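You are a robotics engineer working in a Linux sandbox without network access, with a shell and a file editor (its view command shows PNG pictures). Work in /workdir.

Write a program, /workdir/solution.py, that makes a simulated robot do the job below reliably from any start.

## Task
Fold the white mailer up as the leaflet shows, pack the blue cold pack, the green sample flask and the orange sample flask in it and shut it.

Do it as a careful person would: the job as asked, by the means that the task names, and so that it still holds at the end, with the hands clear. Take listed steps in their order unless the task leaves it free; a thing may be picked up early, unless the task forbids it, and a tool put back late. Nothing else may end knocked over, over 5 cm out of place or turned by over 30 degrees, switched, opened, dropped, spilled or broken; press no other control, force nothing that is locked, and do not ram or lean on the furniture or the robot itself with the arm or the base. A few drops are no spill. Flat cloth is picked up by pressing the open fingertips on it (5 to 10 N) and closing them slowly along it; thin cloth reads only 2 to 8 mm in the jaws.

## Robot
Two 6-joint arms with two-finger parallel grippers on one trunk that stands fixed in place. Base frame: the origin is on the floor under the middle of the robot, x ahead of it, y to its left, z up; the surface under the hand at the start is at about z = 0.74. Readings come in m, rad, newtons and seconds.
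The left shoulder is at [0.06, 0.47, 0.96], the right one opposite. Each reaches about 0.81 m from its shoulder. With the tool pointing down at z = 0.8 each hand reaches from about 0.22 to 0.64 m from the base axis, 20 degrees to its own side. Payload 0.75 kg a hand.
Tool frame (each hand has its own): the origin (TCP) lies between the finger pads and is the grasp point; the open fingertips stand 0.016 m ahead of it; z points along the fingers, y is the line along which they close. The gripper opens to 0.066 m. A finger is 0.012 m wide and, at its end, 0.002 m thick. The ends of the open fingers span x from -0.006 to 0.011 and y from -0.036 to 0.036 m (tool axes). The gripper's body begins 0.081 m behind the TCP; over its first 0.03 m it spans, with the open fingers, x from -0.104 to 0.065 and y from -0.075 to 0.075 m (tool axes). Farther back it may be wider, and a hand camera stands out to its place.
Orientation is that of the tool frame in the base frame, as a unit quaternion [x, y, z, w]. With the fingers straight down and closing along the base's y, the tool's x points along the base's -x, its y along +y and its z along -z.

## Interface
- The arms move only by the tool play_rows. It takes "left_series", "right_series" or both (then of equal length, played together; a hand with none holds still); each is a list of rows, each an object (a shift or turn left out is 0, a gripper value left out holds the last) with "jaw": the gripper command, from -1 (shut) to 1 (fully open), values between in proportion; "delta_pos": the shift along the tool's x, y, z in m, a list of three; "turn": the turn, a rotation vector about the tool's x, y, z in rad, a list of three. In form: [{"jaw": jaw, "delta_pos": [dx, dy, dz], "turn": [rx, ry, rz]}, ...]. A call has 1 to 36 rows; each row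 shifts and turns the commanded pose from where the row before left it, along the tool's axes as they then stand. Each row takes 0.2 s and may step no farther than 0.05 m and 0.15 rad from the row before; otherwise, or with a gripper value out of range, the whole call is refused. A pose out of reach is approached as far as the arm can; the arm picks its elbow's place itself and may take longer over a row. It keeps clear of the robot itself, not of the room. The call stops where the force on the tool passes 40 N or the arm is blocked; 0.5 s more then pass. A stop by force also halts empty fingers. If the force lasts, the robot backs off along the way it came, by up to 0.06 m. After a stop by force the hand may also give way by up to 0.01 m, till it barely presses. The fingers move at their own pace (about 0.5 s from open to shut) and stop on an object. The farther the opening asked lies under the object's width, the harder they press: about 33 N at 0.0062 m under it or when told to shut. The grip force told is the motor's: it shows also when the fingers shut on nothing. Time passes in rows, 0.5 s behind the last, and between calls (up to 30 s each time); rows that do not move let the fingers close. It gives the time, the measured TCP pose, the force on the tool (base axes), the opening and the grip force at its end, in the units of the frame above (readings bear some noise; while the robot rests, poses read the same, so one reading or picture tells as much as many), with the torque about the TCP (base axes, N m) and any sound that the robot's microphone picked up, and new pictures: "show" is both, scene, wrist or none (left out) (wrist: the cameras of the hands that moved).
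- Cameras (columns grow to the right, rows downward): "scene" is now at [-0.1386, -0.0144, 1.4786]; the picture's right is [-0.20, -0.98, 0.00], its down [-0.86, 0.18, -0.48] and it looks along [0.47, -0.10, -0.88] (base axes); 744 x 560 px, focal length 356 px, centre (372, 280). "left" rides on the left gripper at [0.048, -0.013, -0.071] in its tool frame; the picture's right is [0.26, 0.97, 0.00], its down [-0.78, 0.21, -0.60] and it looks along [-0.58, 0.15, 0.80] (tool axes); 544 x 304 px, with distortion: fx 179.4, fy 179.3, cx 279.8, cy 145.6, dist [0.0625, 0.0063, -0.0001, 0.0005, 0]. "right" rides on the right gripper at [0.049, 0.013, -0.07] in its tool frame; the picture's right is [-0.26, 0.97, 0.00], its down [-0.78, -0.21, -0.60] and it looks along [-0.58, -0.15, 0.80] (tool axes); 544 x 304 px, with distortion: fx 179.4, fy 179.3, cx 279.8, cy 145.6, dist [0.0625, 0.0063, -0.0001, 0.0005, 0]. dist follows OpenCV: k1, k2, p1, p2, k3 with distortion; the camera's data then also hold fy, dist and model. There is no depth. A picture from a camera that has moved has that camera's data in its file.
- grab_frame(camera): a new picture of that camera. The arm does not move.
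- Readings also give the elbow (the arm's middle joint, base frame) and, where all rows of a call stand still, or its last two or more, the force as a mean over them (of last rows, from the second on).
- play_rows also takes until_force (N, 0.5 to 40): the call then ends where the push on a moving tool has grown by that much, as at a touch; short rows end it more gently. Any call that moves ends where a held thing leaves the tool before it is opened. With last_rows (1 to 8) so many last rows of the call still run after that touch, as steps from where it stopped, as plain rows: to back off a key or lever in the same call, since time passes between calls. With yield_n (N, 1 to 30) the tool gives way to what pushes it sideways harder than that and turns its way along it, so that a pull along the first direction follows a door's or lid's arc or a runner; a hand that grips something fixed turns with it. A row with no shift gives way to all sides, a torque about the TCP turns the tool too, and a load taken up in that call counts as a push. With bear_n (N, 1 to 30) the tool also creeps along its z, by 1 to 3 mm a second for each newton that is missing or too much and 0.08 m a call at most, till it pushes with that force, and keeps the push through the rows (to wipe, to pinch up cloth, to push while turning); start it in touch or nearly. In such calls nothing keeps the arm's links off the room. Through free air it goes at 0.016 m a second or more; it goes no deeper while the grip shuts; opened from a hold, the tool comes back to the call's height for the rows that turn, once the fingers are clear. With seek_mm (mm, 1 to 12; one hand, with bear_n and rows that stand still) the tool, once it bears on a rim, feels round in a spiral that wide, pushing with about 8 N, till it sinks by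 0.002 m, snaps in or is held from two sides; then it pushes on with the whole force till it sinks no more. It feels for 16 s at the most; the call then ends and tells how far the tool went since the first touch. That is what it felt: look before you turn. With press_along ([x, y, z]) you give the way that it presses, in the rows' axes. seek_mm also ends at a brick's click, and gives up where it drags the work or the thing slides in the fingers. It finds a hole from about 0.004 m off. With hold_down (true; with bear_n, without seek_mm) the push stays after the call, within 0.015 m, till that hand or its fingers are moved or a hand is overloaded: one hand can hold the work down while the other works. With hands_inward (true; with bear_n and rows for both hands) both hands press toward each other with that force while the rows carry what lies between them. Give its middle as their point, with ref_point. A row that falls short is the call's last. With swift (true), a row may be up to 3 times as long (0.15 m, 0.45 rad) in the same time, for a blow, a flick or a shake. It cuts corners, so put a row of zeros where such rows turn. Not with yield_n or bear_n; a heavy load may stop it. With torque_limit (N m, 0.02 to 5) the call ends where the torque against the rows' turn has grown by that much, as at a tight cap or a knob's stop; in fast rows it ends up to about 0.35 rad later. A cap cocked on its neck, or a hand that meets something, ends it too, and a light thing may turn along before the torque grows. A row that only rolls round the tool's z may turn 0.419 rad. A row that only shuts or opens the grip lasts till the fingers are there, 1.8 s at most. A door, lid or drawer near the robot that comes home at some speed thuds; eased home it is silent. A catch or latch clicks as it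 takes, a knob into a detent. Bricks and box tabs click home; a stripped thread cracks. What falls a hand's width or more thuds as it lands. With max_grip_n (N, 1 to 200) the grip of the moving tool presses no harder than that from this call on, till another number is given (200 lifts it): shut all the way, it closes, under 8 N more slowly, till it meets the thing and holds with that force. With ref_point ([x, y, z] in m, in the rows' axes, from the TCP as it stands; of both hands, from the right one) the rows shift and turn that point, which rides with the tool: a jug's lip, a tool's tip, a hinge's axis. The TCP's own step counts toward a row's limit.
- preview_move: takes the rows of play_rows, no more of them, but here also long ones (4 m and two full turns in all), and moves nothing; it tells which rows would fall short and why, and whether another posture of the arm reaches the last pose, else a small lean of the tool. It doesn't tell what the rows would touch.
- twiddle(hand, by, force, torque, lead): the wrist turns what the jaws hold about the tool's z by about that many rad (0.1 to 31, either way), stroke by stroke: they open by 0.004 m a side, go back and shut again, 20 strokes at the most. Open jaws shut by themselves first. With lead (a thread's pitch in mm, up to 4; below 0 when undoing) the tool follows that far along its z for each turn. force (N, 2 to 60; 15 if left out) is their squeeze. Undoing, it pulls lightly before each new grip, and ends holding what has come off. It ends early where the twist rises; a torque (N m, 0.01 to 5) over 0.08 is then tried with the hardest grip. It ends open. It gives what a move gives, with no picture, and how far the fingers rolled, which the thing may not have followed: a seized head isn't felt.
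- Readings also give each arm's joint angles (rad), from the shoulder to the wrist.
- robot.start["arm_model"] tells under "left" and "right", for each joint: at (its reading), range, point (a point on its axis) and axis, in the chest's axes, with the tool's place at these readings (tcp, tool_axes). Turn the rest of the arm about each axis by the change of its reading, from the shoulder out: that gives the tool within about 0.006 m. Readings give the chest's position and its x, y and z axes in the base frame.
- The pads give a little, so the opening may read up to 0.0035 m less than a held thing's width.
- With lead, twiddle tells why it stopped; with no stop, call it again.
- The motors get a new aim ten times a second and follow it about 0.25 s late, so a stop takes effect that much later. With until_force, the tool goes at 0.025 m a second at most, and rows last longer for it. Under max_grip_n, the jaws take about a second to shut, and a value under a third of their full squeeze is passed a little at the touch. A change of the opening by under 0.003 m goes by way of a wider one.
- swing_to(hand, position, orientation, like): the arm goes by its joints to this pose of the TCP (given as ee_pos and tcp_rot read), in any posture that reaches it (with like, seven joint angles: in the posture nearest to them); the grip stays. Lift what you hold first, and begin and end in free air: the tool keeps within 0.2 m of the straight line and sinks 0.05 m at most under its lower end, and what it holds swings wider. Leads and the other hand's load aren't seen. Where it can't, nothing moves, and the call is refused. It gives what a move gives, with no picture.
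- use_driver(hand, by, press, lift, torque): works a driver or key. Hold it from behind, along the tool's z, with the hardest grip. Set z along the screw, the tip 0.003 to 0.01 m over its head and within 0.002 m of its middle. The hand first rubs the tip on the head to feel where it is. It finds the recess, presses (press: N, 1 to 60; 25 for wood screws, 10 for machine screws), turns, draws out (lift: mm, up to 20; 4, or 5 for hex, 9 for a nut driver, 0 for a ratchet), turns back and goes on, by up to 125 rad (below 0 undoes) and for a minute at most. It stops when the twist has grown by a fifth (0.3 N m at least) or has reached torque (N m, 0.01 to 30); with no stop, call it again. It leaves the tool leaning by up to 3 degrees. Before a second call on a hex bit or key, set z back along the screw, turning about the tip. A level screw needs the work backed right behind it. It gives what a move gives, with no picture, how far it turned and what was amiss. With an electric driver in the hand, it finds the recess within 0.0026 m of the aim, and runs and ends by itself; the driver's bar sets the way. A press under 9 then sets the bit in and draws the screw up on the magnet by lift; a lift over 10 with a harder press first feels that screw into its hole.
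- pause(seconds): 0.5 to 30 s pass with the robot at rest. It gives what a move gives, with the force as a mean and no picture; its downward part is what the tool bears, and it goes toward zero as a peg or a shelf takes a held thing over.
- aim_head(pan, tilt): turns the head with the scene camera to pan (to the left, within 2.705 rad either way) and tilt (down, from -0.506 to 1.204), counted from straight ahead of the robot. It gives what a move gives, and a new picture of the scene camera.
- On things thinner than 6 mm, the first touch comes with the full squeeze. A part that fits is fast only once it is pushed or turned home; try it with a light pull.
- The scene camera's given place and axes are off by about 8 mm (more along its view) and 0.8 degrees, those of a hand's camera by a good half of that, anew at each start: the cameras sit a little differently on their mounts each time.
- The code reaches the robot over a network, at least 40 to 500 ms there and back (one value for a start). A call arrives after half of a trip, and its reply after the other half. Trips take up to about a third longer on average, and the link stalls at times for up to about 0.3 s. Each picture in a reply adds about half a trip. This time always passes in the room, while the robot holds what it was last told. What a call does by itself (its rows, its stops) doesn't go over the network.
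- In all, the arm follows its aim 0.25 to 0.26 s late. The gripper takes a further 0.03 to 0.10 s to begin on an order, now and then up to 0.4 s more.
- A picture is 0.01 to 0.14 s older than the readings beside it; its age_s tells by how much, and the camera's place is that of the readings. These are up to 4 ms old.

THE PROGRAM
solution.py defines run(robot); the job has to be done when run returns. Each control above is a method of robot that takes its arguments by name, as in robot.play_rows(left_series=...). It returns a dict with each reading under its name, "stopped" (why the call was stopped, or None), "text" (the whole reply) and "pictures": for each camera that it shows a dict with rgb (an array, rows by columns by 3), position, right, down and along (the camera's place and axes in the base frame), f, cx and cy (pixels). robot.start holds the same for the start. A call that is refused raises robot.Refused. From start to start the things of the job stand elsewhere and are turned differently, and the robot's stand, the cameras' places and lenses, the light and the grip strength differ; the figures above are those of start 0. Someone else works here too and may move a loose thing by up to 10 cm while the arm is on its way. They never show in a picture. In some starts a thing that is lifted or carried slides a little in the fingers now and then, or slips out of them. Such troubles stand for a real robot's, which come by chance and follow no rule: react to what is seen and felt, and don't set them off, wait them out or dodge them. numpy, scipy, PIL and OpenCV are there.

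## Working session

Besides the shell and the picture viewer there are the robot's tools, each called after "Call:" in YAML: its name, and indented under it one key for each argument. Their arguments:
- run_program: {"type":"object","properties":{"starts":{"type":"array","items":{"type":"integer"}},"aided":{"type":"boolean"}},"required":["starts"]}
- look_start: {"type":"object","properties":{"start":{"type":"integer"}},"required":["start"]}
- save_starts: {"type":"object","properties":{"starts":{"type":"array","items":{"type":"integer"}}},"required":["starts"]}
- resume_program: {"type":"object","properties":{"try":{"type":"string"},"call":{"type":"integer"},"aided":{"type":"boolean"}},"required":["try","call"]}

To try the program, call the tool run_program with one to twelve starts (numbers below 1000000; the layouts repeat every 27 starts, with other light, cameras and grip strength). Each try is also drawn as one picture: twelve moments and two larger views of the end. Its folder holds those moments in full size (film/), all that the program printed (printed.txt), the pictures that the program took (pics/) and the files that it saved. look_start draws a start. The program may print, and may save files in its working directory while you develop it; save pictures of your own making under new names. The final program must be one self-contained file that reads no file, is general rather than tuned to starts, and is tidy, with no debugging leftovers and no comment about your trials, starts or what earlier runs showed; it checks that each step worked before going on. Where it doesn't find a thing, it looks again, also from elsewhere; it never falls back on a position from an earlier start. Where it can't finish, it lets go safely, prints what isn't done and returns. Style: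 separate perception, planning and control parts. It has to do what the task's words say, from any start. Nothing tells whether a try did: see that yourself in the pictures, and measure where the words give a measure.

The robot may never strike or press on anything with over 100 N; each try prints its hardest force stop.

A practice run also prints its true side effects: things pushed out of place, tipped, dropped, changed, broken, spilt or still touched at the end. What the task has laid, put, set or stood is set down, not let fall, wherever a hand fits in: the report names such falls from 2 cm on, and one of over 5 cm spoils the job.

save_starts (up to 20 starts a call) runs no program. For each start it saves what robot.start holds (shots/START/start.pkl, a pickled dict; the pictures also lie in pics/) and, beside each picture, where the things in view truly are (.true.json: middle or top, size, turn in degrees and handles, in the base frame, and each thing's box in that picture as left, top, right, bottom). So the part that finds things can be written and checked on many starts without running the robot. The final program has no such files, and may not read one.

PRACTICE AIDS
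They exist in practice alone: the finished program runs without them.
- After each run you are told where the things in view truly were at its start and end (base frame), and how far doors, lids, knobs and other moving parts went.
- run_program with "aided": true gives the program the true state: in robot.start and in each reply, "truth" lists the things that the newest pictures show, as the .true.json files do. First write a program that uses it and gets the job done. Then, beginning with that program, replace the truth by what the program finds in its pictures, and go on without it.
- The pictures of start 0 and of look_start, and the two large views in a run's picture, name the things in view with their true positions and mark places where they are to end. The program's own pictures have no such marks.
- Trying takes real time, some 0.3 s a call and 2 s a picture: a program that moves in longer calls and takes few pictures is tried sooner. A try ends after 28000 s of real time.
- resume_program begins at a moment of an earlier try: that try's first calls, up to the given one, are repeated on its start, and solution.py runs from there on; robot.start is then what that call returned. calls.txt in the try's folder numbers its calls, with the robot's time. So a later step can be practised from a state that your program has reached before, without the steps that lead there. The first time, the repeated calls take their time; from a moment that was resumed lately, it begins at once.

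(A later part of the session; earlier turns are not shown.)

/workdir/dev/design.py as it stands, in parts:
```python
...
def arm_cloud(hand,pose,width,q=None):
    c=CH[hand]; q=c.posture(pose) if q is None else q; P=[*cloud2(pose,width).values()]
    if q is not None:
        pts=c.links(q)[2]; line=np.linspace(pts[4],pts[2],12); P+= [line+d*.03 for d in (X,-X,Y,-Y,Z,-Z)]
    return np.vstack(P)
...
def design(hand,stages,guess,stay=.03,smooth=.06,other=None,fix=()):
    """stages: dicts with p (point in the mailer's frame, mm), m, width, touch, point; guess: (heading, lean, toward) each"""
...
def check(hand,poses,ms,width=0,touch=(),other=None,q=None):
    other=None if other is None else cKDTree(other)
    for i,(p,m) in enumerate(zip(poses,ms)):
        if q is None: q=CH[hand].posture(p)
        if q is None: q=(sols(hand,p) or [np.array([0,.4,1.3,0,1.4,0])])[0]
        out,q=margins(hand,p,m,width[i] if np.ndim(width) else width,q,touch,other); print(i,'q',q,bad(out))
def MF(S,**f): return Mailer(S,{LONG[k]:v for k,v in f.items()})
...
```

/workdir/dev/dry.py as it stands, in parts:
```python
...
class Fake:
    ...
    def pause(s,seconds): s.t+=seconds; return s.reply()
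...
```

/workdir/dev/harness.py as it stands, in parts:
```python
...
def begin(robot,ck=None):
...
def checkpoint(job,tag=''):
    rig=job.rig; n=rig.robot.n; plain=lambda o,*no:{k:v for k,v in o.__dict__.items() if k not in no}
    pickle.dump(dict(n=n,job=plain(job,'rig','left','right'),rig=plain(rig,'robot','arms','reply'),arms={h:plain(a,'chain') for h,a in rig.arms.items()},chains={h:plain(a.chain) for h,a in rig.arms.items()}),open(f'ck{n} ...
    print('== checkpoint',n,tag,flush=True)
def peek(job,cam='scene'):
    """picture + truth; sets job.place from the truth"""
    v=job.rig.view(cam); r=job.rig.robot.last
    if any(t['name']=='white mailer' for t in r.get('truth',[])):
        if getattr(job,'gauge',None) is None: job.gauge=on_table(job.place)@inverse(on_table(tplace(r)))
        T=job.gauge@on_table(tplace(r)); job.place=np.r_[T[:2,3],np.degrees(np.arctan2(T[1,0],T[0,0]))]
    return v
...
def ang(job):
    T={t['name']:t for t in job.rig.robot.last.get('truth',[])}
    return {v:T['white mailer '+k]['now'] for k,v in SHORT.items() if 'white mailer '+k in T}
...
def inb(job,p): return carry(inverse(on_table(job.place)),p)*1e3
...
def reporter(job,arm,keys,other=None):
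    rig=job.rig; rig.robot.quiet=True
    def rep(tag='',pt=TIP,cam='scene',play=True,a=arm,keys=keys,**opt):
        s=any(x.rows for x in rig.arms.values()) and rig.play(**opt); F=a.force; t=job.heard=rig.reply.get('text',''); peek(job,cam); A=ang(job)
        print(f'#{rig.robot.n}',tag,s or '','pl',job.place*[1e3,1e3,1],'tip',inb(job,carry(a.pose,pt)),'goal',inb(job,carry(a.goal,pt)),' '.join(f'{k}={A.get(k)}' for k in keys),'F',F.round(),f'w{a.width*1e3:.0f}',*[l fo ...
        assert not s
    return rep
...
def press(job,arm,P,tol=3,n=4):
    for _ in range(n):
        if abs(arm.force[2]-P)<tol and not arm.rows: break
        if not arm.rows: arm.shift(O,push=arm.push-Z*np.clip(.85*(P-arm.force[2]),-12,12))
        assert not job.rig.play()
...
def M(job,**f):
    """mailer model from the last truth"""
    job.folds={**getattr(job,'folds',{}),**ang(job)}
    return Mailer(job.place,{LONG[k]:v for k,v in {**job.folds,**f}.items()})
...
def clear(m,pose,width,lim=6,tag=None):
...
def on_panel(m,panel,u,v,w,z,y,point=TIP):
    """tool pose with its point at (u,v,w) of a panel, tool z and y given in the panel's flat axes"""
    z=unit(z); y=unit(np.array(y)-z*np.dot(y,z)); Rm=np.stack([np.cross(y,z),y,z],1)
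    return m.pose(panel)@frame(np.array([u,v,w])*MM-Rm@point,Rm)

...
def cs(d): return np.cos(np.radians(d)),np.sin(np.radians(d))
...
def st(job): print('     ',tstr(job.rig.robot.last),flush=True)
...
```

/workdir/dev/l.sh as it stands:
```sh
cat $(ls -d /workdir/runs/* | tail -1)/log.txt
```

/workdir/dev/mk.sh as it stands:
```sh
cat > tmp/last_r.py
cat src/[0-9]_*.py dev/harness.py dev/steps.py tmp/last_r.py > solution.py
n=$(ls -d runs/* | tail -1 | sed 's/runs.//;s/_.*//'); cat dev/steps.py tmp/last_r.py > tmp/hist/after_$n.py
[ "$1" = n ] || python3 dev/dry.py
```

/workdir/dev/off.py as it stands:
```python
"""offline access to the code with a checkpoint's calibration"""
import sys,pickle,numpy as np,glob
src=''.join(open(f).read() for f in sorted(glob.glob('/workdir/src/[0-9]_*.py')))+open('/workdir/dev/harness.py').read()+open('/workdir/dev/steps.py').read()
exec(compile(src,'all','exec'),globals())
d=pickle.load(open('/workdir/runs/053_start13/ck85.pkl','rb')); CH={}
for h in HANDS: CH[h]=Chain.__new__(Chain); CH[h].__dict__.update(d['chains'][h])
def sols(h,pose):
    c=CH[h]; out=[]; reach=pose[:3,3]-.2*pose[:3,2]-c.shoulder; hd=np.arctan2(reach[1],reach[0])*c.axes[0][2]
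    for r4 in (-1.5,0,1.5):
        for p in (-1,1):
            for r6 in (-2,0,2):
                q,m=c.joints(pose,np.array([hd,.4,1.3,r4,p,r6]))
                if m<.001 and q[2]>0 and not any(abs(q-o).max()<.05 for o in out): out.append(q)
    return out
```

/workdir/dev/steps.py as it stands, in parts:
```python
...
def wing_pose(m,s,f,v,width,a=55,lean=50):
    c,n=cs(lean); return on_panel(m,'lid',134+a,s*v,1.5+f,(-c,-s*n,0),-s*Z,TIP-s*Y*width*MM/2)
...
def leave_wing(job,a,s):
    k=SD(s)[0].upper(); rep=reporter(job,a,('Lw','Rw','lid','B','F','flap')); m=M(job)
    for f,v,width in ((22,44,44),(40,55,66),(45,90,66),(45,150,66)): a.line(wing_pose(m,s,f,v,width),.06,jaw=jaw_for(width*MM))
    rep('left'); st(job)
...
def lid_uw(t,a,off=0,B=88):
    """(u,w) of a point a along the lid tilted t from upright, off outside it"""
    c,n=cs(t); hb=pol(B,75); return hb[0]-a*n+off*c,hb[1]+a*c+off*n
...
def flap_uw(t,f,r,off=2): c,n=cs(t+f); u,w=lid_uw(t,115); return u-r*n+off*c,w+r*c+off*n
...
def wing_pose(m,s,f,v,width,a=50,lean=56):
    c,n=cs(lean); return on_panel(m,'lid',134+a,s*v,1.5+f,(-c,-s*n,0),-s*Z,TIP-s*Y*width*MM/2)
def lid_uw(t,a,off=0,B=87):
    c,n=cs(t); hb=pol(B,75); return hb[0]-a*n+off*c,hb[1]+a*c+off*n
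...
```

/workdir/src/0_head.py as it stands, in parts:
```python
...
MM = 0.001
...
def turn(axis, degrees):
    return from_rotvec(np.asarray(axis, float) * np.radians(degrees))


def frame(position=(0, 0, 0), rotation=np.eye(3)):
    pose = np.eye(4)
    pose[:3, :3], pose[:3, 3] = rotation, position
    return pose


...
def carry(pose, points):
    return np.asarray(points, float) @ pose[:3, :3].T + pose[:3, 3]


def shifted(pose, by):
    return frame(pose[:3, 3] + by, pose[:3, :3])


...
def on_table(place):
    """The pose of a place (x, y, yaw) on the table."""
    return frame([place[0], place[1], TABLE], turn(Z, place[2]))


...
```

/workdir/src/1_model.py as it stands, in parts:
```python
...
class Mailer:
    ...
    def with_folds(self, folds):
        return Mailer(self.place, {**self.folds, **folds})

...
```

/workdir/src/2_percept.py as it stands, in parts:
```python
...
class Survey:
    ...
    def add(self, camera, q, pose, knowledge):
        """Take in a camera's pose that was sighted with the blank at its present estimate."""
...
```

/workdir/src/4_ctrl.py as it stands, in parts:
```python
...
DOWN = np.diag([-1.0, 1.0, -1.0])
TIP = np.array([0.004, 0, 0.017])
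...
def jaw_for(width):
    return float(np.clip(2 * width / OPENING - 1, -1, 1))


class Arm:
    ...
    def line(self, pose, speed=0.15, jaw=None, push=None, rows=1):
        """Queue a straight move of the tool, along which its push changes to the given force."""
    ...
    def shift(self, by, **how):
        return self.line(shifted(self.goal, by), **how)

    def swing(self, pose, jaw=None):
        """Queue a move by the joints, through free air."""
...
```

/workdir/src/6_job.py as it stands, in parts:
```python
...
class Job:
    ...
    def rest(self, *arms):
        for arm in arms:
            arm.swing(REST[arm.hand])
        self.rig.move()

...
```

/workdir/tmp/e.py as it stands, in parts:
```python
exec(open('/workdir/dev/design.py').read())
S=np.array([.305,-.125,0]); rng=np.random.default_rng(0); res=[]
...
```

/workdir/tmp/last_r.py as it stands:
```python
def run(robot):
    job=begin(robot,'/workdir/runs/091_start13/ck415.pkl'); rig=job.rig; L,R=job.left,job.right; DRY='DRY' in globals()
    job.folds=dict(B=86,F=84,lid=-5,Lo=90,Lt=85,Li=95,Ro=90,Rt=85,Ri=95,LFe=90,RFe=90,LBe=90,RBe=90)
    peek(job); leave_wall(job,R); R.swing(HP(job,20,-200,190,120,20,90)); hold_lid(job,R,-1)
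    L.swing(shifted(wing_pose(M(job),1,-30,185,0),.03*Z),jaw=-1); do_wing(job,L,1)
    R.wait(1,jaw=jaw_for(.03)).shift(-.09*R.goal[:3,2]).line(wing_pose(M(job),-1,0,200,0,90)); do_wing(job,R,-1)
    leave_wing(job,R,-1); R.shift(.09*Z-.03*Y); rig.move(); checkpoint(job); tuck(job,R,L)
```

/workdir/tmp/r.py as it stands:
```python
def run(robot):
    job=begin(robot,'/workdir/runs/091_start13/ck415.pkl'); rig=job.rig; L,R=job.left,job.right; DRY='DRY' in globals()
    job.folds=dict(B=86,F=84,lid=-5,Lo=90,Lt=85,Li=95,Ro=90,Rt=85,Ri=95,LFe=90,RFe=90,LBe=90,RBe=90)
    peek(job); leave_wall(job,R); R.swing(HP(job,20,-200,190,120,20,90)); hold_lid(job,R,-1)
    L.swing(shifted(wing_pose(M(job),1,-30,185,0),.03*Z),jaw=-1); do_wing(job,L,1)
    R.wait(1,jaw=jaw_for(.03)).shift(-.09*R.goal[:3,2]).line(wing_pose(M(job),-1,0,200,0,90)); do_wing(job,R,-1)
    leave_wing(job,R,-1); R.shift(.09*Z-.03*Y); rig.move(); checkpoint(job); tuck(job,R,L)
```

View /workdir/runs/092_start13/film.png

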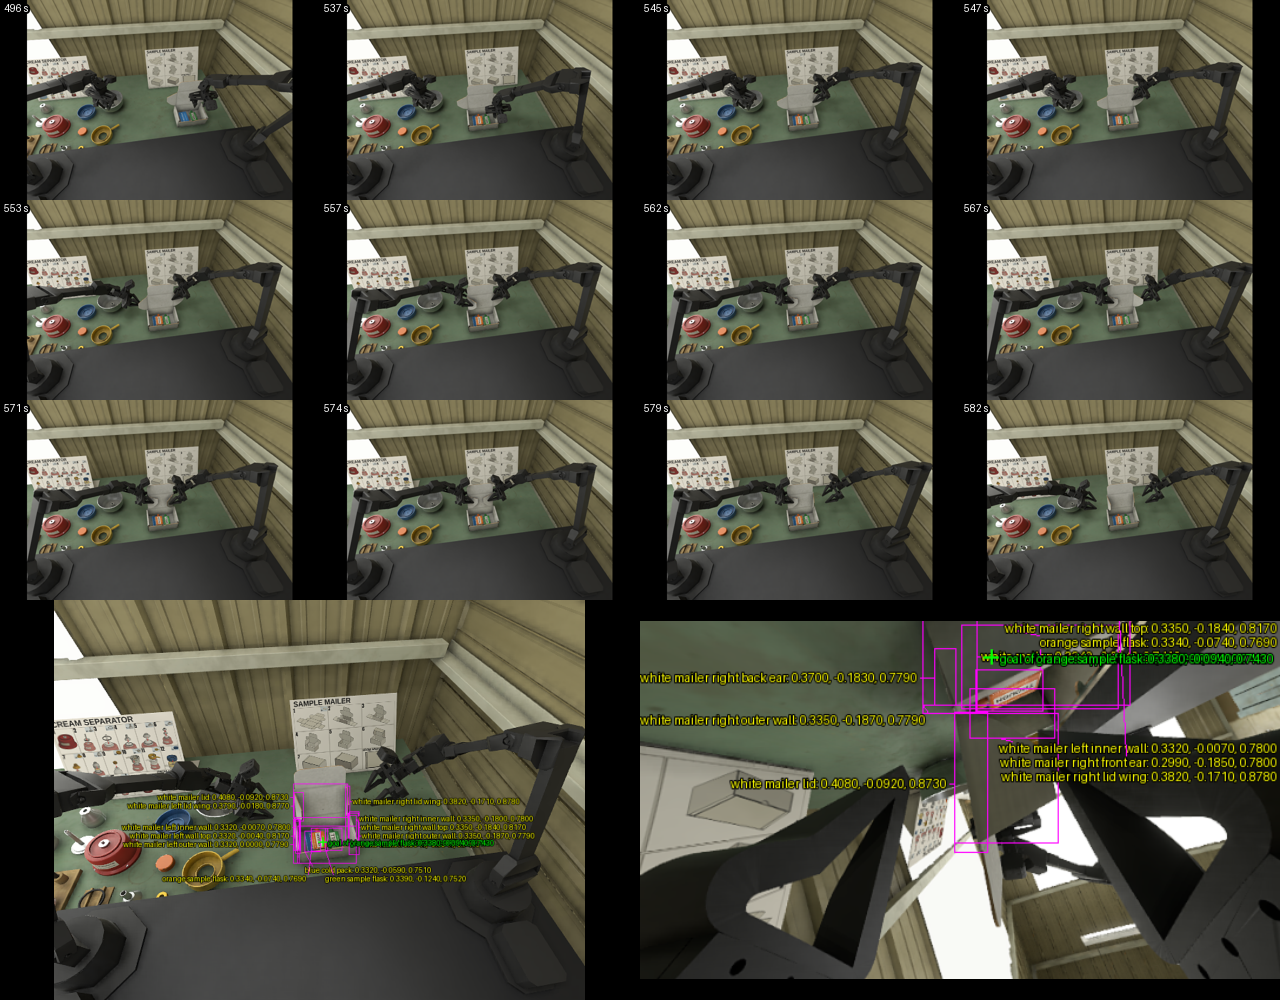

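```bash
cd /workdir; cat > tmp/d1.py <<'E'
exec(open('/workdir/dev/design.py').read())
S=np.array([.335,-.09,0]); base=dict(B=86,F=84,Lo=90,Lt=85,Li=95,Ro=90,Rt=85,Ri=95,LFe=90,RFe=90,LBe=90,RBe=90)
def vee2(pl,front,rear,v,hd,side):
    d=np.subtract(rear,front); c=np.add(front,rear)/2
    R=turn(Z,pl[2])@turn(-Y,np.degrees(np.arctan2(d[1],d[0])))@turn(X,side)@turn(Z,hd)@DOWN
    return frame(carry(on_table(pl),np.array([c[0],v,c[1]])*MM)-R@TIP,R),np.hypot(*d)*MM
def fr(t,ph,r,lean,width): f=flap_uw(t,ph,r); return f,np.add(f,max(width,.1)*np.array(cs(lean)))
t0=-9
st1=[(t0,-0,fr(t0,-30,50,0,0)),(t0,25,fr(t0,25,48,0,10)),(t0,55,fr(t0,55,47,-5,45)),(t0,85,fr(t0,85,45,-15,66)),(t0,105,fr(t0,105,43,-20,62)),(t0,108,(flap_uw(t0,108,41),lid_uw(t0,88,2)))]
st2=[(t,108,(flap_uw(t,108,39),lid_uw(t,np.interp(t,(0,46),(87,84)),1))) for t in (15,32,46,56,68)]
for hand,hd,v,side in (('right',90,-25,0),('right',90,-25,15),('left',-90,25,-15),('left',-90,25,-25)):
    s=1 if hand=='right' else -1; oh='left' if hand=='right' else 'right'
    m0=MF(S,**base,lid=-5); oc=arm_cloud(oh,wing_pose(m0,s,1.5,44,0),.008)
    print(hand,hd,v,side)
    for stg,other in ((st1,oc),(st2,None)):
        P=[vee2(S,*x[2],v,hd,side) for x in stg]; ms=[MF(S,**base,lid=x[0]+4,flap=x[1],Lw=172 if s>0 and other is not None else 100,Rw=172 if s<0 and other is not None else 100) for x in stg]
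        check(hand,[p[0] for p in P],ms,[p[1] for p in P],('flap','lid'),other)
        print('  lean',[round(np.degrees(np.arctan2(*(np.subtract(x[2][1],x[2][0]))[::-1]))) for x in stg],'w',[round(p[1]*1e3) for p in P])
E
python3 tmp/d1.py
```

```text
right 90 -25 0
0 q [ 0.74  0.66  0.84 -0.    1.68 -0.89] other 21
1 q [ 0.79  0.52  1.04 -0.    1.61 -0.84] 
2 q [ 0.77  0.57  1.01  0.06  1.66 -0.86] other 14
3 q [ 0.72  0.7   0.9   0.17  1.77 -0.89] other 2
4 q [ 0.71  0.76  0.86  0.23  1.81 -0.91] other 3
5 q [ 0.67  0.89  0.69  0.35  2.   -0.89] other 4
  lean [0, 0, -5, -15, -20, -30] w [0, 10, 45, 66, 62, 45]
0 q [ 0.81  0.52  1.3   0.14  1.49 -0.84] 
1 q [ 0.95  0.37  1.6  -0.08  1.16 -0.65] 
2 q [ 1.07  0.31  1.8  -0.34  0.95 -0.36] 
3 q [ 1.17  0.31  1.91 -0.62  0.86 -0.05] 
4 q [ 1.28  0.38  2.   -0.99  0.86  0.37] 
  lean [-11, 5, 18, 28, 40] w [43, 44, 44, 44, 44]
right 90 -25 15
0 q [ 0.65  0.49  1.15  0.21  1.38 -1.01] 
1 q [ 0.71  0.37  1.31  0.2   1.33 -0.96] 
2 q [ 0.69  0.42  1.28  0.26  1.38 -0.98] 
3 q [ 0.64  0.54  1.2   0.37  1.49 -1.  ] 
4 q [ 0.62  0.6   1.17  0.42  1.54 -1.01] other 13
5 q [ 0.6   0.7   1.05  0.51  1.7  -0.98] other 10
  lean [0, 0, -5, -15, -20, -30] w [0, 10, 45, 66, 62, 45]
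0 q [ 0.73  0.4   1.53  0.34  1.23 -1.  ] 
1 q [ 0.86  0.24  1.81  0.14  0.87 -0.86] 
2 q [ 1.    0.19  2.   -0.2   0.6  -0.53] 
3 q [ 1.1   0.2   2.12 -0.7   0.49 -0.02] 
4 q [ 1.22  0.27  2.21 -1.37  0.55  0.68] 
  lean [-11, 5, 18, 28, 40] w [43, 44, 44, 44, 44]
left -90 25 -15
0 q [ 0.89  0.9   0.47  0.17  1.58 -0.68] miss -152; q3 28
1 q [ 0.94  0.87  0.47  0.17  1.6  -0.63] miss -96; q3 28
2 q [ 0.92  0.9   0.47  0.23  1.62 -0.63] miss -105; q3 28
3 q [ 0.88  0.96  0.47  0.36  1.67 -0.64] miss -136; q3 28
4 q [ 0.86  1.    0.47  0.42  1.69 -0.65] miss -148; q3 28; other 13
5 q [ 0.83  1.02  0.47  0.54  1.78 -0.64] miss -188; q3 28; other 10
  lean [0, 0, -5, -15, -20, -30] w [0, 10, 45, 66, 62, 45]
0 q [ 0.96  1.12  0.2  -2.81 -1.68  2.6 ] miss -1; q3 12; lim 6
1 q [ 1.08  1.22  0.03 -3.05 -1.83  2.68] miss -148; q3 2; lim 0
2 q [ 1.19  1.22  0.03 -3.05 -1.83  2.72] miss -288; q3 2; lim 0
3 q [ 1.26  1.22  0.03 -3.05 -1.83  2.74] miss -434; q3 2; lim 0
4 q [ 1.35  1.22  0.03 -3.05 -1.83  2.76] miss -621; q3 2; lim 0
  lean [-11, 5, 18, 28, 40] w [43, 44, 44, 44, 44]
left -90 25 -25
0 q [ 0.85  0.85  0.57  0.3   1.38 -0.74] miss -60
1 q [ 0.9   1.01  0.2   0.29  1.6  -0.63] miss -1; q3 12
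2 q [ 0.88  1.05  0.18  0.35  1.63 -0.62] miss -15; q3 11; lim 10
3 q [ 0.84  1.11  0.18  0.49  1.68 -0.6 ] miss -63; q3 11; lim 7
4 q [ 0.82  1.15  0.18  0.55  1.69 -0.59] miss -73; q3 11; lim 4
5 q [ 0.8   1.18  0.18  0.68  1.76 -0.54] miss -110; q3 11; lim 2
  lean [0, 0, -5, -15, -20, -30] w [0, 10, 45, 66, 62, 45]
0 q [ 0.93  0.8   0.85  0.45  1.27 -0.7 ] 
1 q [ 1.05  0.63  1.21  0.21  0.9  -0.64] 
2 q [ 1.15  0.57  1.41 -0.12  0.66 -0.41] 
3 q [ 1.23  0.57  1.52 -0.52  0.54 -0.06] 
4 q [ 1.31  0.62  1.6  -1.1   0.55  0.46] 
  lean [-11, 5, 18, 28, 40] w [43, 44, 44, 44, 44]
```

```bash
cd /workdir; cat >> dev/steps.py <<'E'
def vee(pl,front,rear,v=-30,side=0):
    d=np.subtract(rear,front); c=np.add(front,rear)/2
    R=turn(Z,pl[2])@turn(-Y,np.degrees(np.arctan2(d[1],d[0])))@turn(X,side)@turn(Z,90)@DOWN
    return frame(carry(on_table(pl),np.array([c[0],v,c[1]])*MM)-R@TIP,R),jaw_for(np.hypot(*d)*MM)
def tuck(job,a,b):
    rep=reporter(job,a,('flap','lid','B','F','Lw','Rw')); pl=job.place.copy(); A=ang(job); t0=A.get('lid',-5)+A.get('B',86.5)-90
    def go(*pts,tag='',speed=.06,side=0,**o):
        for f,r in pts: p,j=vee(pl,f,r,side=side); a.line(p,speed,jaw=j,rows=2)
        rep(tag,**o); print('        want',np.round([*f,*r]),'width',round(np.hypot(*np.subtract(f,r)))); clear(M(job),a.pose,a.width,1,tag='')
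    def fr(t,ph,r,lean,width): f=flap_uw(t,ph,r); return f,np.add(f,max(width,.1)*np.array(cs(lean)))
    p,j=vee(pl,*fr(t0,-30,50,0,0),side=18); a.swing(shifted(p,-.14*Y),jaw=-1).line(p); rep('behind')
    go(fr(t0,0,48,0,0),fr(t0,25,48,0,10),fr(t0,55,47,-5,45),tag=55,side=18)
    go(fr(t0,85,45,-12,66),fr(t0,105,43,-18,62),tag=105,side=18)
    go((flap_uw(t0,108,41),lid_uw(t0,90,2)),tag='vee',side=18)
    leave_wing(job,b,1); job.rest(b); checkpoint(job)
    for t in (15,32,46,56,68): go((flap_uw(t,108,39),lid_uw(t,np.interp(t,(0,46),(87,84)),1)),tag=(t,108),side=np.interp(t,(0,32),(18,0)))
    checkpoint(job)
    r=lid_uw(70,84,2); go((np.subtract(r,66*np.array(cs(25))),r),tag='open')
    for t in (80,90): r=lid_uw(t,92,2); go((np.subtract(r,66*np.array(cs(-8))),r),tag=t)
    press(job,a,12); rep('pressed'); a.shift(O,push=O).shift(.06*Z,speed=.03); rep('off'); job.rig.robot.pause(seconds=5); rep('later'); st(job)
E
sh dev/mk.sh < tmp/r.py
```

```text
dry ok, sim s 65
```

Call:
resume_program:
  try: "091_start13"
  call: 415
  aided: true

```text
start 13: the program ran to its end; ended at 624 s after 68 calls; force stops 0; side effects: sample box front is still touched; picture: runs/094_start13/film.png
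truly, at the start (base frame, m): white mailer middle [0.295, -0.243, 0.741], turned -92.0 degrees; blue cold pack middle [0.355, 0.093, 0.748], turned 11.0 degrees; white mailer inside top [0.299, -0.243, 0.743], turned -92.0 degrees; green sample flask middle [0.508, -0.024, 0.749], turned -65.0 degrees; orange sample flask middle [0.545, -0.453, 0.749], turned -124.0 degrees; white mailer right back ear middle [0.386, -0.362, 0.741], turned to 0.0 degrees (shut 90.0, open 0.0); white mailer right lid wing middle [0.482, -0.359, 0.741], turned to 0.0 degrees (shut 90.0, open 0.0); white mailer left inner wall middle [0.303, -0.031, 0.741], turned to 0.0 degrees (shut 90.0, open 0.0); white mailer left wall top middle [0.301, -0.071, 0.741], turned to 0.0 degrees (shut 90.0, open 0.0); white mailer left outer wall middle [0.3, -0.112, 0.741], turned to -0.0 degrees (shut 90.0, open 0.0); white mailer right wall top middle [0.289, -0.414, 0.741], turned to 0.0 degrees (shut 90.0, open 0.0); white mailer right outer wall middle [0.291, -0.374, 0.741], turned to -0.0 degrees (shut 90.0, open 0.0); white mailer right inner wall middle [0.288, -0.455, 0.741], turned to 0.0 degrees (shut 90.0, open 0.0); white mailer back wall middle [0.392, -0.246, 0.741], turned to -0.0 degrees (shut 90.0, open 0.0); white mailer lid middle [0.487, -0.249, 0.741], turned to -0.0 degrees (shut 90.0, open 0.0); white mailer left front ear middle [0.204, -0.123, 0.741], turned to -0.0 degrees (shut 90.0, open 0.0)
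truly, at the end (base frame, m): white mailer middle [0.268, -0.086, 0.741], turned -108.0 degrees; blue cold pack middle [0.276, -0.055, 0.751], turned -13.0 degrees; white mailer inside top [0.271, -0.087, 0.743], turned -108.0 degrees; green sample flask middle [0.261, -0.12, 0.752], turned -16.0 degrees; orange sample flask middle [0.276, -0.07, 0.769], turned -15.0 degrees; white mailer lid middle [0.281, -0.09, 0.854], turned to 48.6 degrees (shut 90.0, open 0.0); white mailer tuck flap middle [0.215, -0.069, 0.913], turned to -1.2 degrees (shut 90.0, open 0.0); white mailer right lid wing middle [0.239, -0.16, 0.832], turned to 96.4 degrees (shut 90.0, open 0.0); white mailer right wall top middle [0.239, -0.172, 0.817], turned to 83.2 degrees (shut 90.0, open 0.0); white mailer left lid wing middle [0.288, -0.013, 0.833], turned to 103.0 degrees (shut 90.0, open 0.0); white mailer back wall middle [0.323, -0.104, 0.779], turned to 91.0 degrees (shut 90.0, open 0.0); white mailer right inner wall middle [0.24, -0.168, 0.78], turned to 96.2 degrees (shut 90.0, open 0.0); white mailer right outer wall middle [0.238, -0.175, 0.779], turned to 89.7 degrees (shut 90.0, open 0.0); white mailer right front ear middle [0.204, -0.16, 0.78], turned to 89.6 degrees (shut 90.0, open 0.0); white mailer left wall top middle [0.296, 0.0, 0.817], turned to 84.3 degrees (shut 90.0, open 0.0); white mailer front wall middle [0.208, -0.066, 0.778], turned to 83.5 degrees (shut 90.0, open 0.0)
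truly, parts that move: white mailer right back ear turns from 90 (shut) to 0 (open) degrees: 0 at the start, 0 to 0 on the way, 0 at the end; white mailer right lid wing turns from 90 (shut) to 0 (open) degrees: 0 at the start, -0.8 to 172 on the way, 96.4 at the end; white mailer left inner wall turns from 90 (shut) to 0 (open) degrees: 0 at the start, 0 to 95.1 on the way, 95.1 at the end; white mailer left wall top turns from 90 (shut) to 0 (open) degrees: 0 at the start, 0 to 84.4 on the way, 84.3 at the end; white mailer left outer wall turns from 90 (shut) to 0 (open) degrees: -0 at the start, -0 to 89.6 on the way, 89.6 at the end; white mailer right wall top turns from 90 (shut) to 0 (open) degrees: 0 at the start, 0 to 84.2 on the way, 83.2 at the end; white mailer right outer wall turns from 90 (shut) to 0 (open) degrees: -0 at the start, -0 to 89.9 on the way, 89.7 at the end; white mailer right inner wall turns from 90 (shut) to 0 (open) degrees: 0 at the start, 0 to 96.2 on the way, 96.2 at the end
```

```bash
cd /workdir; sh dev/l.sh | cut -c1-200 | tail -n +28
```

```text
#446 (1.5, 44)  pl [338.4 -91.7   1.4] tip [ 68.9 -44.5 125.1] goal [ 66.8 -44.1 126. ] Rw=172.0 lid=-6.1 B=86.4 F=None flap=0.5 F [ 1. -2.  0.] w7
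   clear  f+/right wing -1; f-/lid -1; f-/right wing -1
#448 left  pl [338.4 -91.6   1.3] tip [  61.4 -148.5  128.9] goal [  60.4 -150.1  127.7] Lw=172.0 Rw=96.9 lid=-6.0 B=86.4 F=None flap=0.5 F [ 7.  2. -5.] w66
      base [0.333, -0.093, 0.741] yaw 1 tilt 0 | B=86 LBe=90 Lo=90 Lt=84 Li=95 Ro=90 Rt=83 lid=-6 Lw=172 Rw=97 flap=0
== checkpoint 449 
#451 behind  pl [338.3 -91.3   1.2] tip [113.1 -30.9 225.3] goal [115.6 -30.1 227. ] flap=0.5 lid=-6.0 B=86.4 F=None Lw=172.0 Rw=96.9 F [-10.  -7.  -2.] w0
#453 55  pl [337.5 -92.1  -0.4] tip [ 81.5 -31.5 226.6] goal [ 74.2 -27.3 222.3] flap=23.9 lid=0.1 B=86.4 F=None Lw=172.0 Rw=96.8 F [-5. -5.  2.] w44
        want [ 50. 224.  95. 220.] width 45
   clear  f+/flap -1
#455 105  pl [333.4 -89.9  -5.3] tip [ 90.1 -28.4 183.5] goal [ 76.7 -23.  178.2] flap=10.0 lid=5.6 B=86.6 F=83.6 Lw=172.0 Rw=96.7 F [-4. -5.  4.] w61
        want [ 39. 188.  98. 169.] width 62
   clear  f+/lid 0; f+/flap -1
#457 vee  pl [331.4 -90.2  -5.5] tip [ 83.5 -29.  176.7] goal [ 70.8 -23.3 175.3] flap=9.4 lid=4.1 B=86.6 F=None Lw=172.0 Rw=96.7 F [-6. -7.  0.] w43
        want [ 41. 186.  80. 165.] width 44
   clear  f+/lid -1; f+/flap -1
#459 left  pl [329.2 -89.2  -8. ] tip [ 47.7 151.8 126.3] goal [ 46.7 151.4 126.2] Lw=103.5 Rw=96.7 lid=4.3 B=86.6 F=None flap=9.3 F [ 8. -6. -4.] w66
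      base [0.324, -0.091, 0.741] yaw -8 tilt 0 | B=87 LFe=90 LBe=90 Lo=90 Lt=84 Li=95 Rt=83 lid=4 Lw=104 Rw=97 flap=9
== checkpoint 460 
#462 (15, 108)  pl [289.9 -80.  -16.4] tip [ 80.5 -19.7 164.2] goal [ 78.4 -19.8 163.8] flap=9.1 lid=8.6 B=86.7 F=None Lw=103.3 Rw=96.6 F [9. 7. 1.] w43
        want [ -1. 168.  42. 160.] width 43
   clear  f+/lid -1; f+/flap -1
#464 (32, 108)  pl [289.5 -80.1 -16.1] tip [ 56.1 -24.2 154.5] goal [ 56.4 -27.  147.1] flap=9.9 lid=24.4 B=89.0 F=None Lw=103.3 Rw=96.6 F [4. 6. 6.] w43
        want [-25. 145.  19. 149.] width 44
   clear  f+/lid -1; f+/flap -1; rail/flap -1
#466 (46, 108)  pl [292.3 -81.6 -15.3] tip [ 41.9 -31.1 130.4] goal [ 38.7 -31.2 128.8] flap=10.1 lid=40.8 B=91.0 F=83.5 Lw=103.1 Rw=96.5 F [ 6.  8. -2.] w44
        want [-39. 122.   3. 135.] width 44
   clear  f+/lid -1; f+/flap -1; rail/flap -1
#468 (56, 108)  pl [292.3 -81.9 -15.3] tip [ 36.6 -32.2 119.7] goal [ 31.1 -33.2 114. ] flap=9.5 lid=52.9 B=91.0 F=83.5 Lw=None Rw=None F [1. 0. 7.] w44
        want [-45. 104.  -6. 124.] width 44
   clear  f+/lid -1; f+/flap 0; rail/flap -1
#470 (68, 108)  pl [292.3 -81.9 -15.3] tip [ 29.3 -34.1  99.3] goal [ 25.4 -34.9  94.8] flap=7.7 lid=80.3 B=91.0 F=83.5 Lw=None Rw=None F [2. 1. 7.] w44
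        want [-48.  81. -15. 109.] width 44
   clear  f+/lid -1
== checkpoint 470 
#472 open  pl [275.  -84.4 -17.7] tip [ 37.7 -30.8  97.8] goal [ 29.6 -30.6  93.1] flap=-2.0 lid=81.6 B=91.0 F=83.5 Lw=None Rw=None F [ 2. -1. -2.] w65
        want [-75.  79. -15. 107.] width 66
   clear  f+/lid -1
#474 80  pl [273.2 -84.8 -18.4] tip [ 22.6 -35.4  98.8] goal [ 17.6 -34.4  98.9] flap=-1.3 lid=67.1 B=91.0 F=83.6 Lw=None Rw=None F [-4. -6.  2.] w65
        want [-93. 104. -27.  94.] width 66
   clear  f+/lid -1
#476 90  pl [273.2 -84.8 -18.4] tip [ 19.  -34.6  84.5] goal [ 15.9 -34.9  83. ] flap=-1.3 lid=78.4 B=91.0 F=83.6 Lw=None Rw=None F [0. 2. 4.] w65
        want [-94.  88. -29.  78.] width 66
   clear  f+/lid -1; f-/lid 0
#479 pressed  pl [273.2 -84.8 -18.4] tip [ 19.2 -35.8  81. ] goal [ 15.9 -34.9  83. ] flap=-1.2 lid=81.3 B=91.0 F=83.6 Lw=None Rw=None F [ 0.  0. 12.] w65
#481 off  pl [273.2 -84.3 -18.3] tip [ 16.3 -36.8 140.6] goal [ 16.1 -35.5 143. ] flap=-1.2 lid=48.6 B=91.0 F=83.6 Lw=103.0 Rw=96.5 F [ 1.  1. -6.] w65
#483 later  pl [273.2 -84.3 -18.3] tip [ 16.3 -36.8 140.6] goal [ 16.1 -35.5 143. ] flap=-1.2 lid=48.6 B=91.0 F=83.5 Lw=103.0 Rw=96.4 F [ 1.  1. -6.] w65
      base [0.268, -0.086, 0.741] yaw -18 tilt 0 | F=84 B=91 RFe=90 Lt=84 Ro=90 Rt=83 Ri=96 lid=49 Lw=103 Rw=96 flap=-1
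```

```bash
cd /workdir; cat >> dev/steps.py <<'E'
def flap_grip(m,f,side=15,r=33,v=-25):
    c,n=cs(side); return on_panel(m.with_folds({'flap':f}),'flap',249+r,v,1.5,(-c,n,0),Z)
E
cat > tmp/d1.py <<'E'
exec(open('/workdir/dev/design.py').read())
S=np.array([.335,-.09,0]); base=dict(B=86,F=84,Lo=90,Lt=85,Li=95,Ro=90,Rt=85,Ri=95,LFe=90,RFe=90,LBe=90,RBe=90)
m0=MF(S,**base,lid=-5,Lw=172,Rw=97); oc=arm_cloud('left',wing_pose(m0,1,1.5,44,0),.008)
for side in (0,15,30):
    fs=(0,20,40,60,80,100,112); P=[flap_grip(m0,f,side) for f in fs]; P.append(shifted(P[-1],-.03*P[-1][:3,2]))
    print(side); check('right',P,[m0.with_folds({'flap':f}) for f in (*fs,60)],.003,('flap',),oc)
E
python3 tmp/d1.py
```

```text
0
0 q [ 0.73  0.68  0.82  0.11  1.79 -0.89] f/flap -3; other 17
1 q [ 0.85  0.42  1.27 -0.15  1.36 -0.75] f/flap -3; other 16
2 q [ 1.    0.28  1.6  -0.53  1.06 -0.41] f/flap -3
3 q [ 1.14  0.26  1.83 -1.07  0.97  0.13] f/flap -3
4 q [ 1.24  0.36  1.98 -1.54  1.14  0.64] f/flap -3
5 q [ 1.27  0.58  2.   -1.83  1.46  0.96] f/flap -3
6 q [ 1.26  0.73  1.96 -1.95  1.67  1.08] f/flap -3; plate 7
7 q [ 1.33  0.74  1.98 -1.87  1.71  1.1 ] rail/front 2; plate 1
15
0 q [ 0.65  0.51  1.13  0.3   1.5  -0.99] f/flap -4
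1 q [ 0.77  0.28  1.5   0.07  1.07 -0.91] f/flap -4
2 q [ 0.91  0.15  1.8  -0.38  0.71 -0.56] f/flap -4
3 q [ 1.06  0.13  2.04 -1.25  0.62  0.26] f/flap -4
4 q [ 1.17  0.25  2.18 -1.89  0.92  0.88] f/flap -4
5 q [ 1.2   0.49  2.21 -2.15  1.36  1.13] f/flap -4
6 q [ 1.18  0.66  2.16 -2.25  1.62  1.2 ] f/flap -4; rail/right inner 13; plate 7
7 q [ 1.26  0.67  2.22 -2.18  1.68  1.23] rail/front 2; rail/right front ear 9; rail/right outer 12; rail/right top 7; rail/right inner 7; plate 1
30
0 q [ 0.56  0.4   1.38  0.55  1.27 -1.18] f/flap -5
1 q [ 0.66  0.2   1.69  0.41  0.85 -1.23] f/flap -5
2 q [ 0.79  0.07  1.97  0.08  0.41 -1.05] f/flap -5
3 q [ 0.93  0.05  2.19 -1.85  0.28  0.77] q5 17; f/flap -5
4 q [ 1.03  0.18  2.33 -2.42  0.78  1.26] f/flap -5
5 q [ 1.07  0.43  2.36 -2.57  1.31  1.31] f/flap -5; f/right wing 3
6 q [ 1.05  0.61  2.31 -2.63  1.6   1.28] f/flap -5; rail/right front ear 13; f/right wing 1; rail/right outer 11; rail/right top 9; rail/right inner 10; plate 10
7 q [ 1.11  0.61  2.4  -2.58  1.68  1.32] rail/front 3; rail/right front ear 7; rail/right outer 4; rail/right top 3; rail/right inner 6; plate 5
```

```bash
cd /workdir; cat >> dev/steps.py <<'E'
def tips_uw(job,a): return inb(job,carry(a.pose,[TIP+Y*a.width/2,TIP-Y*a.width/2]))[:,[0,2]].ravel()
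def tuck_go(job,a,pl):
    rep=reporter(job,a,('flap','lid','B','F','Lw','Rw'))
    def go(*pts,tag='',speed=.06,side=0,push=None,**o):
        for f,r in pts: p,j=vee(pl,f,r,side=side); a.line(p,speed,jaw=j,rows=2,push=push)
        rep(tag,**o); print('        want',np.round([*f,*r]),'got',tips_uw(job,a).round(),'width',round(np.hypot(*np.subtract(f,r)))); clear(M(job),a.pose,a.width,1,tag='')
    return go,rep
def fl(f,lean,width): return np.array(f),np.add(f,max(width,.1)*np.array(cs(lean)))
def stroke_flap(job,a,b):
    pl=job.place.copy(); go,rep=tuck_go(job,a,pl); U=on_table(pl)[:3,0]
    p,j=vee(pl,*fl((108,226),0,0),side=18); a.swing(shifted(p,-.14*Y),jaw=-1).line(p); rep('behind')
    b.shift(O,push=1.5*U)
    go(fl((85,226),0,0),fl((50,222),0,30),tag='sweep',side=18,push=-1.5*U)
    go(fl((26,212),0,66),tag='over',side=18)
    b.shift(O,push=O)
    go(fl((26,190),-5,66),tag='level',side=18,push=O)
    go(fl((32,176),-15,66),tag='down',side=18)
    go(fl((34,176),-20,50),tag='vee',side=18)
    checkpoint(job)
def tuck(job,a,b):
    pl=job.place.copy(); go,rep=tuck_go(job,a,pl)
    leave_wing(job,b,1); job.rest(b); checkpoint(job)
    for t in (5,18,32,46,56,68): go((flap_uw(t,108,44),lid_uw(t,82,1)),tag=(t,108),side=np.interp(t,(0,32),(18,0)))
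    checkpoint(job)
    r=lid_uw(70,84,2); go((np.subtract(r,66*np.array(cs(25))),r),tag='open')
    for t in (80,90): r=lid_uw(t,92,2); go((np.subtract(r,66*np.array(cs(-8))),r),tag=t)
    press(job,a,12); rep('pressed'); a.shift(O,push=O).shift(.06*Z,speed=.03); rep('off'); job.rig.robot.pause(seconds=5); rep('later'); st(job)
E
cat > tmp/r.py <<'E'
def run(robot):
    job=begin(robot,'/workdir/runs/094_start13/ck449.pkl'); rig=job.rig; L,R=job.left,job.right; DRY='DRY' in globals()
    peek(job); stroke_flap(job,R,L); tuck(job,R,L)
E
sh dev/mk.sh < tmp/r.py
```

```text
dry ok, sim s 35
```

Call:
resume_program:
  try: "094_start13"
  call: 449
  aided: true

```text
start 13: the program ran to its end; ended at 629 s after 41 calls; force stops 0; side effects: sample box front is still touched; sample box lid is still touched; picture: runs/095_start13/film.png
truly, at the start (base frame, m): white mailer middle [0.295, -0.243, 0.741], turned -92.0 degrees; blue cold pack middle [0.355, 0.093, 0.748], turned 11.0 degrees; white mailer inside top [0.299, -0.243, 0.743], turned -92.0 degrees; green sample flask middle [0.508, -0.024, 0.749], turned -65.0 degrees; orange sample flask middle [0.545, -0.453, 0.749], turned -124.0 degrees; white mailer right back ear middle [0.386, -0.362, 0.741], turned to 0.0 degrees (shut 90.0, open 0.0); white mailer right lid wing middle [0.482, -0.359, 0.741], turned to 0.0 degrees (shut 90.0, open 0.0); white mailer left inner wall middle [0.303, -0.031, 0.741], turned to 0.0 degrees (shut 90.0, open 0.0); white mailer left wall top middle [0.301, -0.071, 0.741], turned to 0.0 degrees (shut 90.0, open 0.0); white mailer left outer wall middle [0.3, -0.112, 0.741], turned to -0.0 degrees (shut 90.0, open 0.0); white mailer right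 wall top middle [0.289, -0.414, 0.741], turned to 0.0 degrees (shut 90.0, open 0.0); white mailer right outer wall middle [0.291, -0.374, 0.741], turned to -0.0 degrees (shut 90.0, open 0.0); white mailer right inner wall middle [0.288, -0.455, 0.741], turned to 0.0 degrees (shut 90.0, open 0.0); white mailer back wall middle [0.392, -0.246, 0.741], turned to -0.0 degrees (shut 90.0, open 0.0); white mailer lid middle [0.487, -0.249, 0.741], turned to -0.0 degrees (shut 90.0, open 0.0); white mailer left front ear middle [0.204, -0.123, 0.741], turned to -0.0 degrees (shut 90.0, open 0.0)
truly, at the end (base frame, m): white mailer middle [0.273, -0.069, 0.741], turned -114.0 degrees; blue cold pack middle [0.285, -0.038, 0.751], turned -20.0 degrees; green sample flask middle [0.262, -0.1, 0.752], turned -23.0 degrees; orange sample flask middle [0.282, -0.053, 0.769], turned -23.0 degrees; white mailer lid middle [0.285, -0.075, 0.853], turned to 49.8 degrees (shut 90.0, open 0.0); white mailer tuck flap middle [0.218, -0.044, 0.907], turned to 7.9 degrees (shut 90.0, open 0.0); white mailer right lid wing middle [0.237, -0.139, 0.831], turned to 96.4 degrees (shut 90.0, open 0.0); white mailer right wall top middle [0.236, -0.151, 0.817], turned to 83.2 degrees (shut 90.0, open 0.0); white mailer right inner wall middle [0.238, -0.148, 0.78], turned to 96.2 degrees (shut 90.0, open 0.0); white mailer right outer wall middle [0.235, -0.154, 0.779], turned to 89.7 degrees (shut 90.0, open 0.0); white mailer back wall middle [0.326, -0.093, 0.779], turned to 91.0 degrees (shut 90.0, open 0.0); white mailer right front ear middle [0.203, -0.136, 0.78], turned to 89.5 degrees (shut 90.0, open 0.0); white mailer front wall middle [0.216, -0.043, 0.778], turned to 83.9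 degrees (shut 90.0, open 0.0); white mailer left wall top middle [0.311, 0.013, 0.817], turned to 84.3 degrees (shut 90.0, open 0.0); white mailer left inner wall middle [0.309, 0.01, 0.78], turned to 95.1 degrees (shut 90.0, open 0.0); white mailer left outer wall middle [0.312, 0.016, 0.779], turned to 89.7 degrees (shut 90.0, open 0.0)
truly, parts that move: white mailer right back ear turns from 90 (shut) to 0 (open) degrees: 0 at the start, 0 to 0 on the way, 0 at the end; white mailer right lid wing turns from 90 (shut) to 0 (open) degrees: 0 at the start, -0.8 to 172 on the way, 96.4 at the end; white mailer left inner wall turns from 90 (shut) to 0 (open) degrees: 0 at the start, 0 to 95.1 on the way, 95.1 at the end; white mailer left wall top turns from 90 (shut) to 0 (open) degrees: 0 at the start, 0 to 84.4 on the way, 84.3 at the end; white mailer left outer wall turns from 90 (shut) to 0 (open) degrees: -0 at the start, -0 to 89.7 on the way, 89.7 at the end; white mailer right wall top turns from 90 (shut) to 0 (open) degrees: 0 at the start, 0 to 84.2 on the way, 83.2 at the end; white mailer right outer wall turns from 90 (shut) to 0 (open) degrees: -0 at the start, -0 to 89.9 on the way, 89.7 at the end; white mailer right inner wall turns from 90 (shut) to 0 (open) degrees: 0 at the start, 0 to 96.2 on the way, 96.2 at the end
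```

```bash
cd /workdir; sh dev/l.sh | cut -c1-200
```

```text
#450 t0 grab scene base [0.333, -0.093, 0.741] yaw 1 tilt 0 | B=86 LFe=90 LBe=90 Lo=90 Lt=84 Li=95 Rt=83 lid=-6 Lw=172 Rw=97 flap=0 
#452 behind  pl [338.3 -91.3   1.2] tip [108.2 -33.  224.1] goal [108. -30. 226.] flap=2.3 lid=-5.8 B=86.4 F=None Lw=172.0 Rw=96.9 F [-10.  -8.  -2.] w0
#454 sweep  pl [341.  -88.1  -3.2] tip [ 68.3 -30.4 221.7] goal [ 64.7 -28.3 222. ] flap=24.8 lid=2.5 B=86.4 F=None Lw=172.0 Rw=96.8 F [15.  6.  2.] w29
        want [ 50. 222.  80. 222.] got [ 54. 222.  83. 222.] width 30
   clear  f+/flap -1
#456 over  pl [339.  -85.3  -7.6] tip [ 68.  -27.3 218.8] goal [ 63.1 -26.6 212. ] flap=29.0 lid=8.9 B=86.4 F=83.6 Lw=172.0 Rw=96.8 F [12.  5.  5.] w66
        want [ 26. 212.  92. 212.] got [ 36. 218. 100. 219.] width 66
   clear  f+/flap -1
#458 level  pl [337.6 -85.2  -8.5] tip [ 78.9 -29.5 197.1] goal [ 64.7 -25.5 187.1] flap=24.2 lid=10.0 B=86.7 F=83.6 Lw=172.0 Rw=96.8 F [-1. -6.  6.] w66
        want [ 26. 190.  92. 184.] got [ 46. 199. 111. 195.] width 66
   clear  f+/flap -1
#460 down  pl [334.8 -85.2  -9.6] tip [ 86.6 -29.2 171.5] goal [ 72.9 -22.9 167.5] flap=14.0 lid=8.6 B=87.1 F=None Lw=172.0 Rw=96.8 F [-4. -6.  3.] w66
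        want [ 32. 176.  96. 159.] got [ 55. 179. 118. 164.] width 66
   clear  f+/lid -1; f+/flap -1
#462 vee  pl [331.2 -86.3  -9.4] tip [ 83.4 -29.3 168.3] goal [ 69.9 -22.7 167.4] flap=13.8 lid=5.9 B=87.1 F=None Lw=172.0 Rw=96.8 F [-5. -6. -0.] w50
        want [ 34. 176.  81. 159.] got [ 60. 176. 107. 160.] width 50
   clear  f+/lid -1; f+/flap -1
== checkpoint 462 
#464 left  pl [327.5 -85.3 -11.6] tip [ 48.1 152.3 125.6] goal [ 46.1 151.6 125.7] Lw=103.5 Rw=96.7 lid=5.8 B=87.1 F=None flap=13.8 F [ 8. -6. -4.] w66
      base [0.322, -0.087, 0.742] yaw -12 tilt 0 | B=87 LFe=90 LBe=90 Lo=90 Lt=84 Li=95 Rt=83 lid=6 Lw=104 Rw=97 flap=14
== checkpoint 465 
#467 (5, 108)  pl [292.7 -73.3 -20.8] tip [ 84.7 -22.5 164.9] goal [ 80.  -21.1 166.9] flap=13.7 lid=4.7 B=87.2 F=None Lw=103.3 Rw=96.6 F [11.  5. -2.] w48
        want [ 12. 176.  57. 158.] got [ 63. 173. 107. 156.] width 48
   clear  f+/lid -1; f+/flap -1
#469 (18, 108)  pl [286.6 -70.5 -22.7] tip [ 72.2 -22.9 160.7] goal [ 68.4 -23.2 158.1] flap=13.4 lid=12.7 B=88.3 F=None Lw=103.2 Rw=96.5 F [9. 7. 2.] w48
        want [ -9. 162.  39. 155.] got [ 49. 164.  95. 158.] width 48
   clear  f+/lid -1; f+/flap -1
#471 (32, 108)  pl [279.6 -67.6 -24.3] tip [ 62.6 -24.4 150.3] goal [ 58.8 -25.7 144. ] flap=15.7 lid=21.1 B=91.0 F=None Lw=103.1 Rw=96.5 F [3. 3. 4.] w48
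        want [-28. 142.  20. 146.] got [ 40. 148.  86. 153.] width 48
   clear  f+/lid -1; f+/flap -1; rail/flap -1
#473 (46, 108)  pl [279.7 -67.9 -24.4] tip [ 48.  -28.1 128.8] goal [ 44.7 -29.1 125.9] flap=13.6 lid=41.3 B=91.0 F=83.5 Lw=103.1 Rw=96.5 F [5. 7. 0.] w48
        want [-41. 118.   5. 134.] got [ 26. 120.  70. 137.] width 48
   clear  f+/lid -1; f+/flap -1; rail/flap -1
#475 (56, 108)  pl [279.7 -67.9 -24.4] tip [ 40.3 -29.5 114.4] goal [ 37.6 -31.  111. ] flap=13.4 lid=58.2 B=91.0 F=83.5 Lw=None Rw=96.5 F [1. 1. 7.] w48
        want [-46.  99.  -4. 123.] got [ 20. 102.  60. 127.] width 48
   clear  f+/lid -1
#477 (68, 108)  pl [280.  -67.9 -24.5] tip [ 35.  -30.1  99.8] goal [ 32.3 -32.4  91.9] flap=7.6 lid=80.4 B=91.0 F=83.5 Lw=None Rw=None F [-1. -0. 12.] w47
        want [-49.  76. -13. 108.] got [ 18.  84.  52. 116.] width 48
   clear  f+/lid -1
== checkpoint 477 
#479 open  pl [278.6 -67.7 -24.7] tip [ 33.3 -33.2  99.8] goal [ 19.8 -35.8  93.1] flap=6.0 lid=80.5 B=91.0 F=83.9 Lw=None Rw=None F [ 3. -1.  2.] w65
        want [-75.  79. -15. 107.] got [  5.  85.  61. 115.] width 66
   clear  f+/lid -1
#481 80  pl [278.4 -67.6 -24.2] tip [ 11.1 -41.2  98.6] goal [  5.5 -39.7  98.9] flap=8.0 lid=70.3 B=91.0 F=83.9 Lw=None Rw=96.5 F [-4. -7.  1.] w66
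        want [-93. 104. -27.  94.] got [-20. 103.  43.  95.] width 66
   clear  f+/lid -1
#483 90  pl [278.6 -67.4 -24.1] tip [  7.3 -41.   83.7] goal [  3.6 -40.5  83. ] flap=8.0 lid=80.2 B=91.0 F=83.9 Lw=None Rw=None F [1. 0. 6.] w66
        want [-94.  88. -29.  78.] got [-24.  88.  39.  79.] width 66
   clear  f+/lid -1; f-/lid -1
#486 pressed  pl [278.6 -67.4 -24.1] tip [  7.6 -40.6  82.3] goal [  3.6 -40.5  83. ] flap=2.8 lid=81.2 B=91.0 F=83.9 Lw=None Rw=None F [ 3.  4. 12.] w66
#488 off  pl [278.7 -67.7 -24.4] tip [  5.7 -41.9 139.5] goal [  3.6 -40.3 143. ] flap=7.9 lid=50.4 B=91.0 F=83.9 Lw=None Rw=96.4 F [ 0. -1. -5.] w66
#490 later  pl [278.7 -67.7 -24.4] tip [  5.7 -41.9 139.5] goal [  3.6 -40.3 143. ] flap=7.9 lid=49.9 B=91.0 F=83.9 Lw=None Rw=96.4 F [ 0. -1. -5.] w66
      base [0.273, -0.069, 0.741] yaw -24 tilt 0 | F=84 B=91 RFe=90 Lt=84 Li=95 Ro=90 Rt=83 Ri=96 lid=50 Rw=96 flap=8
```

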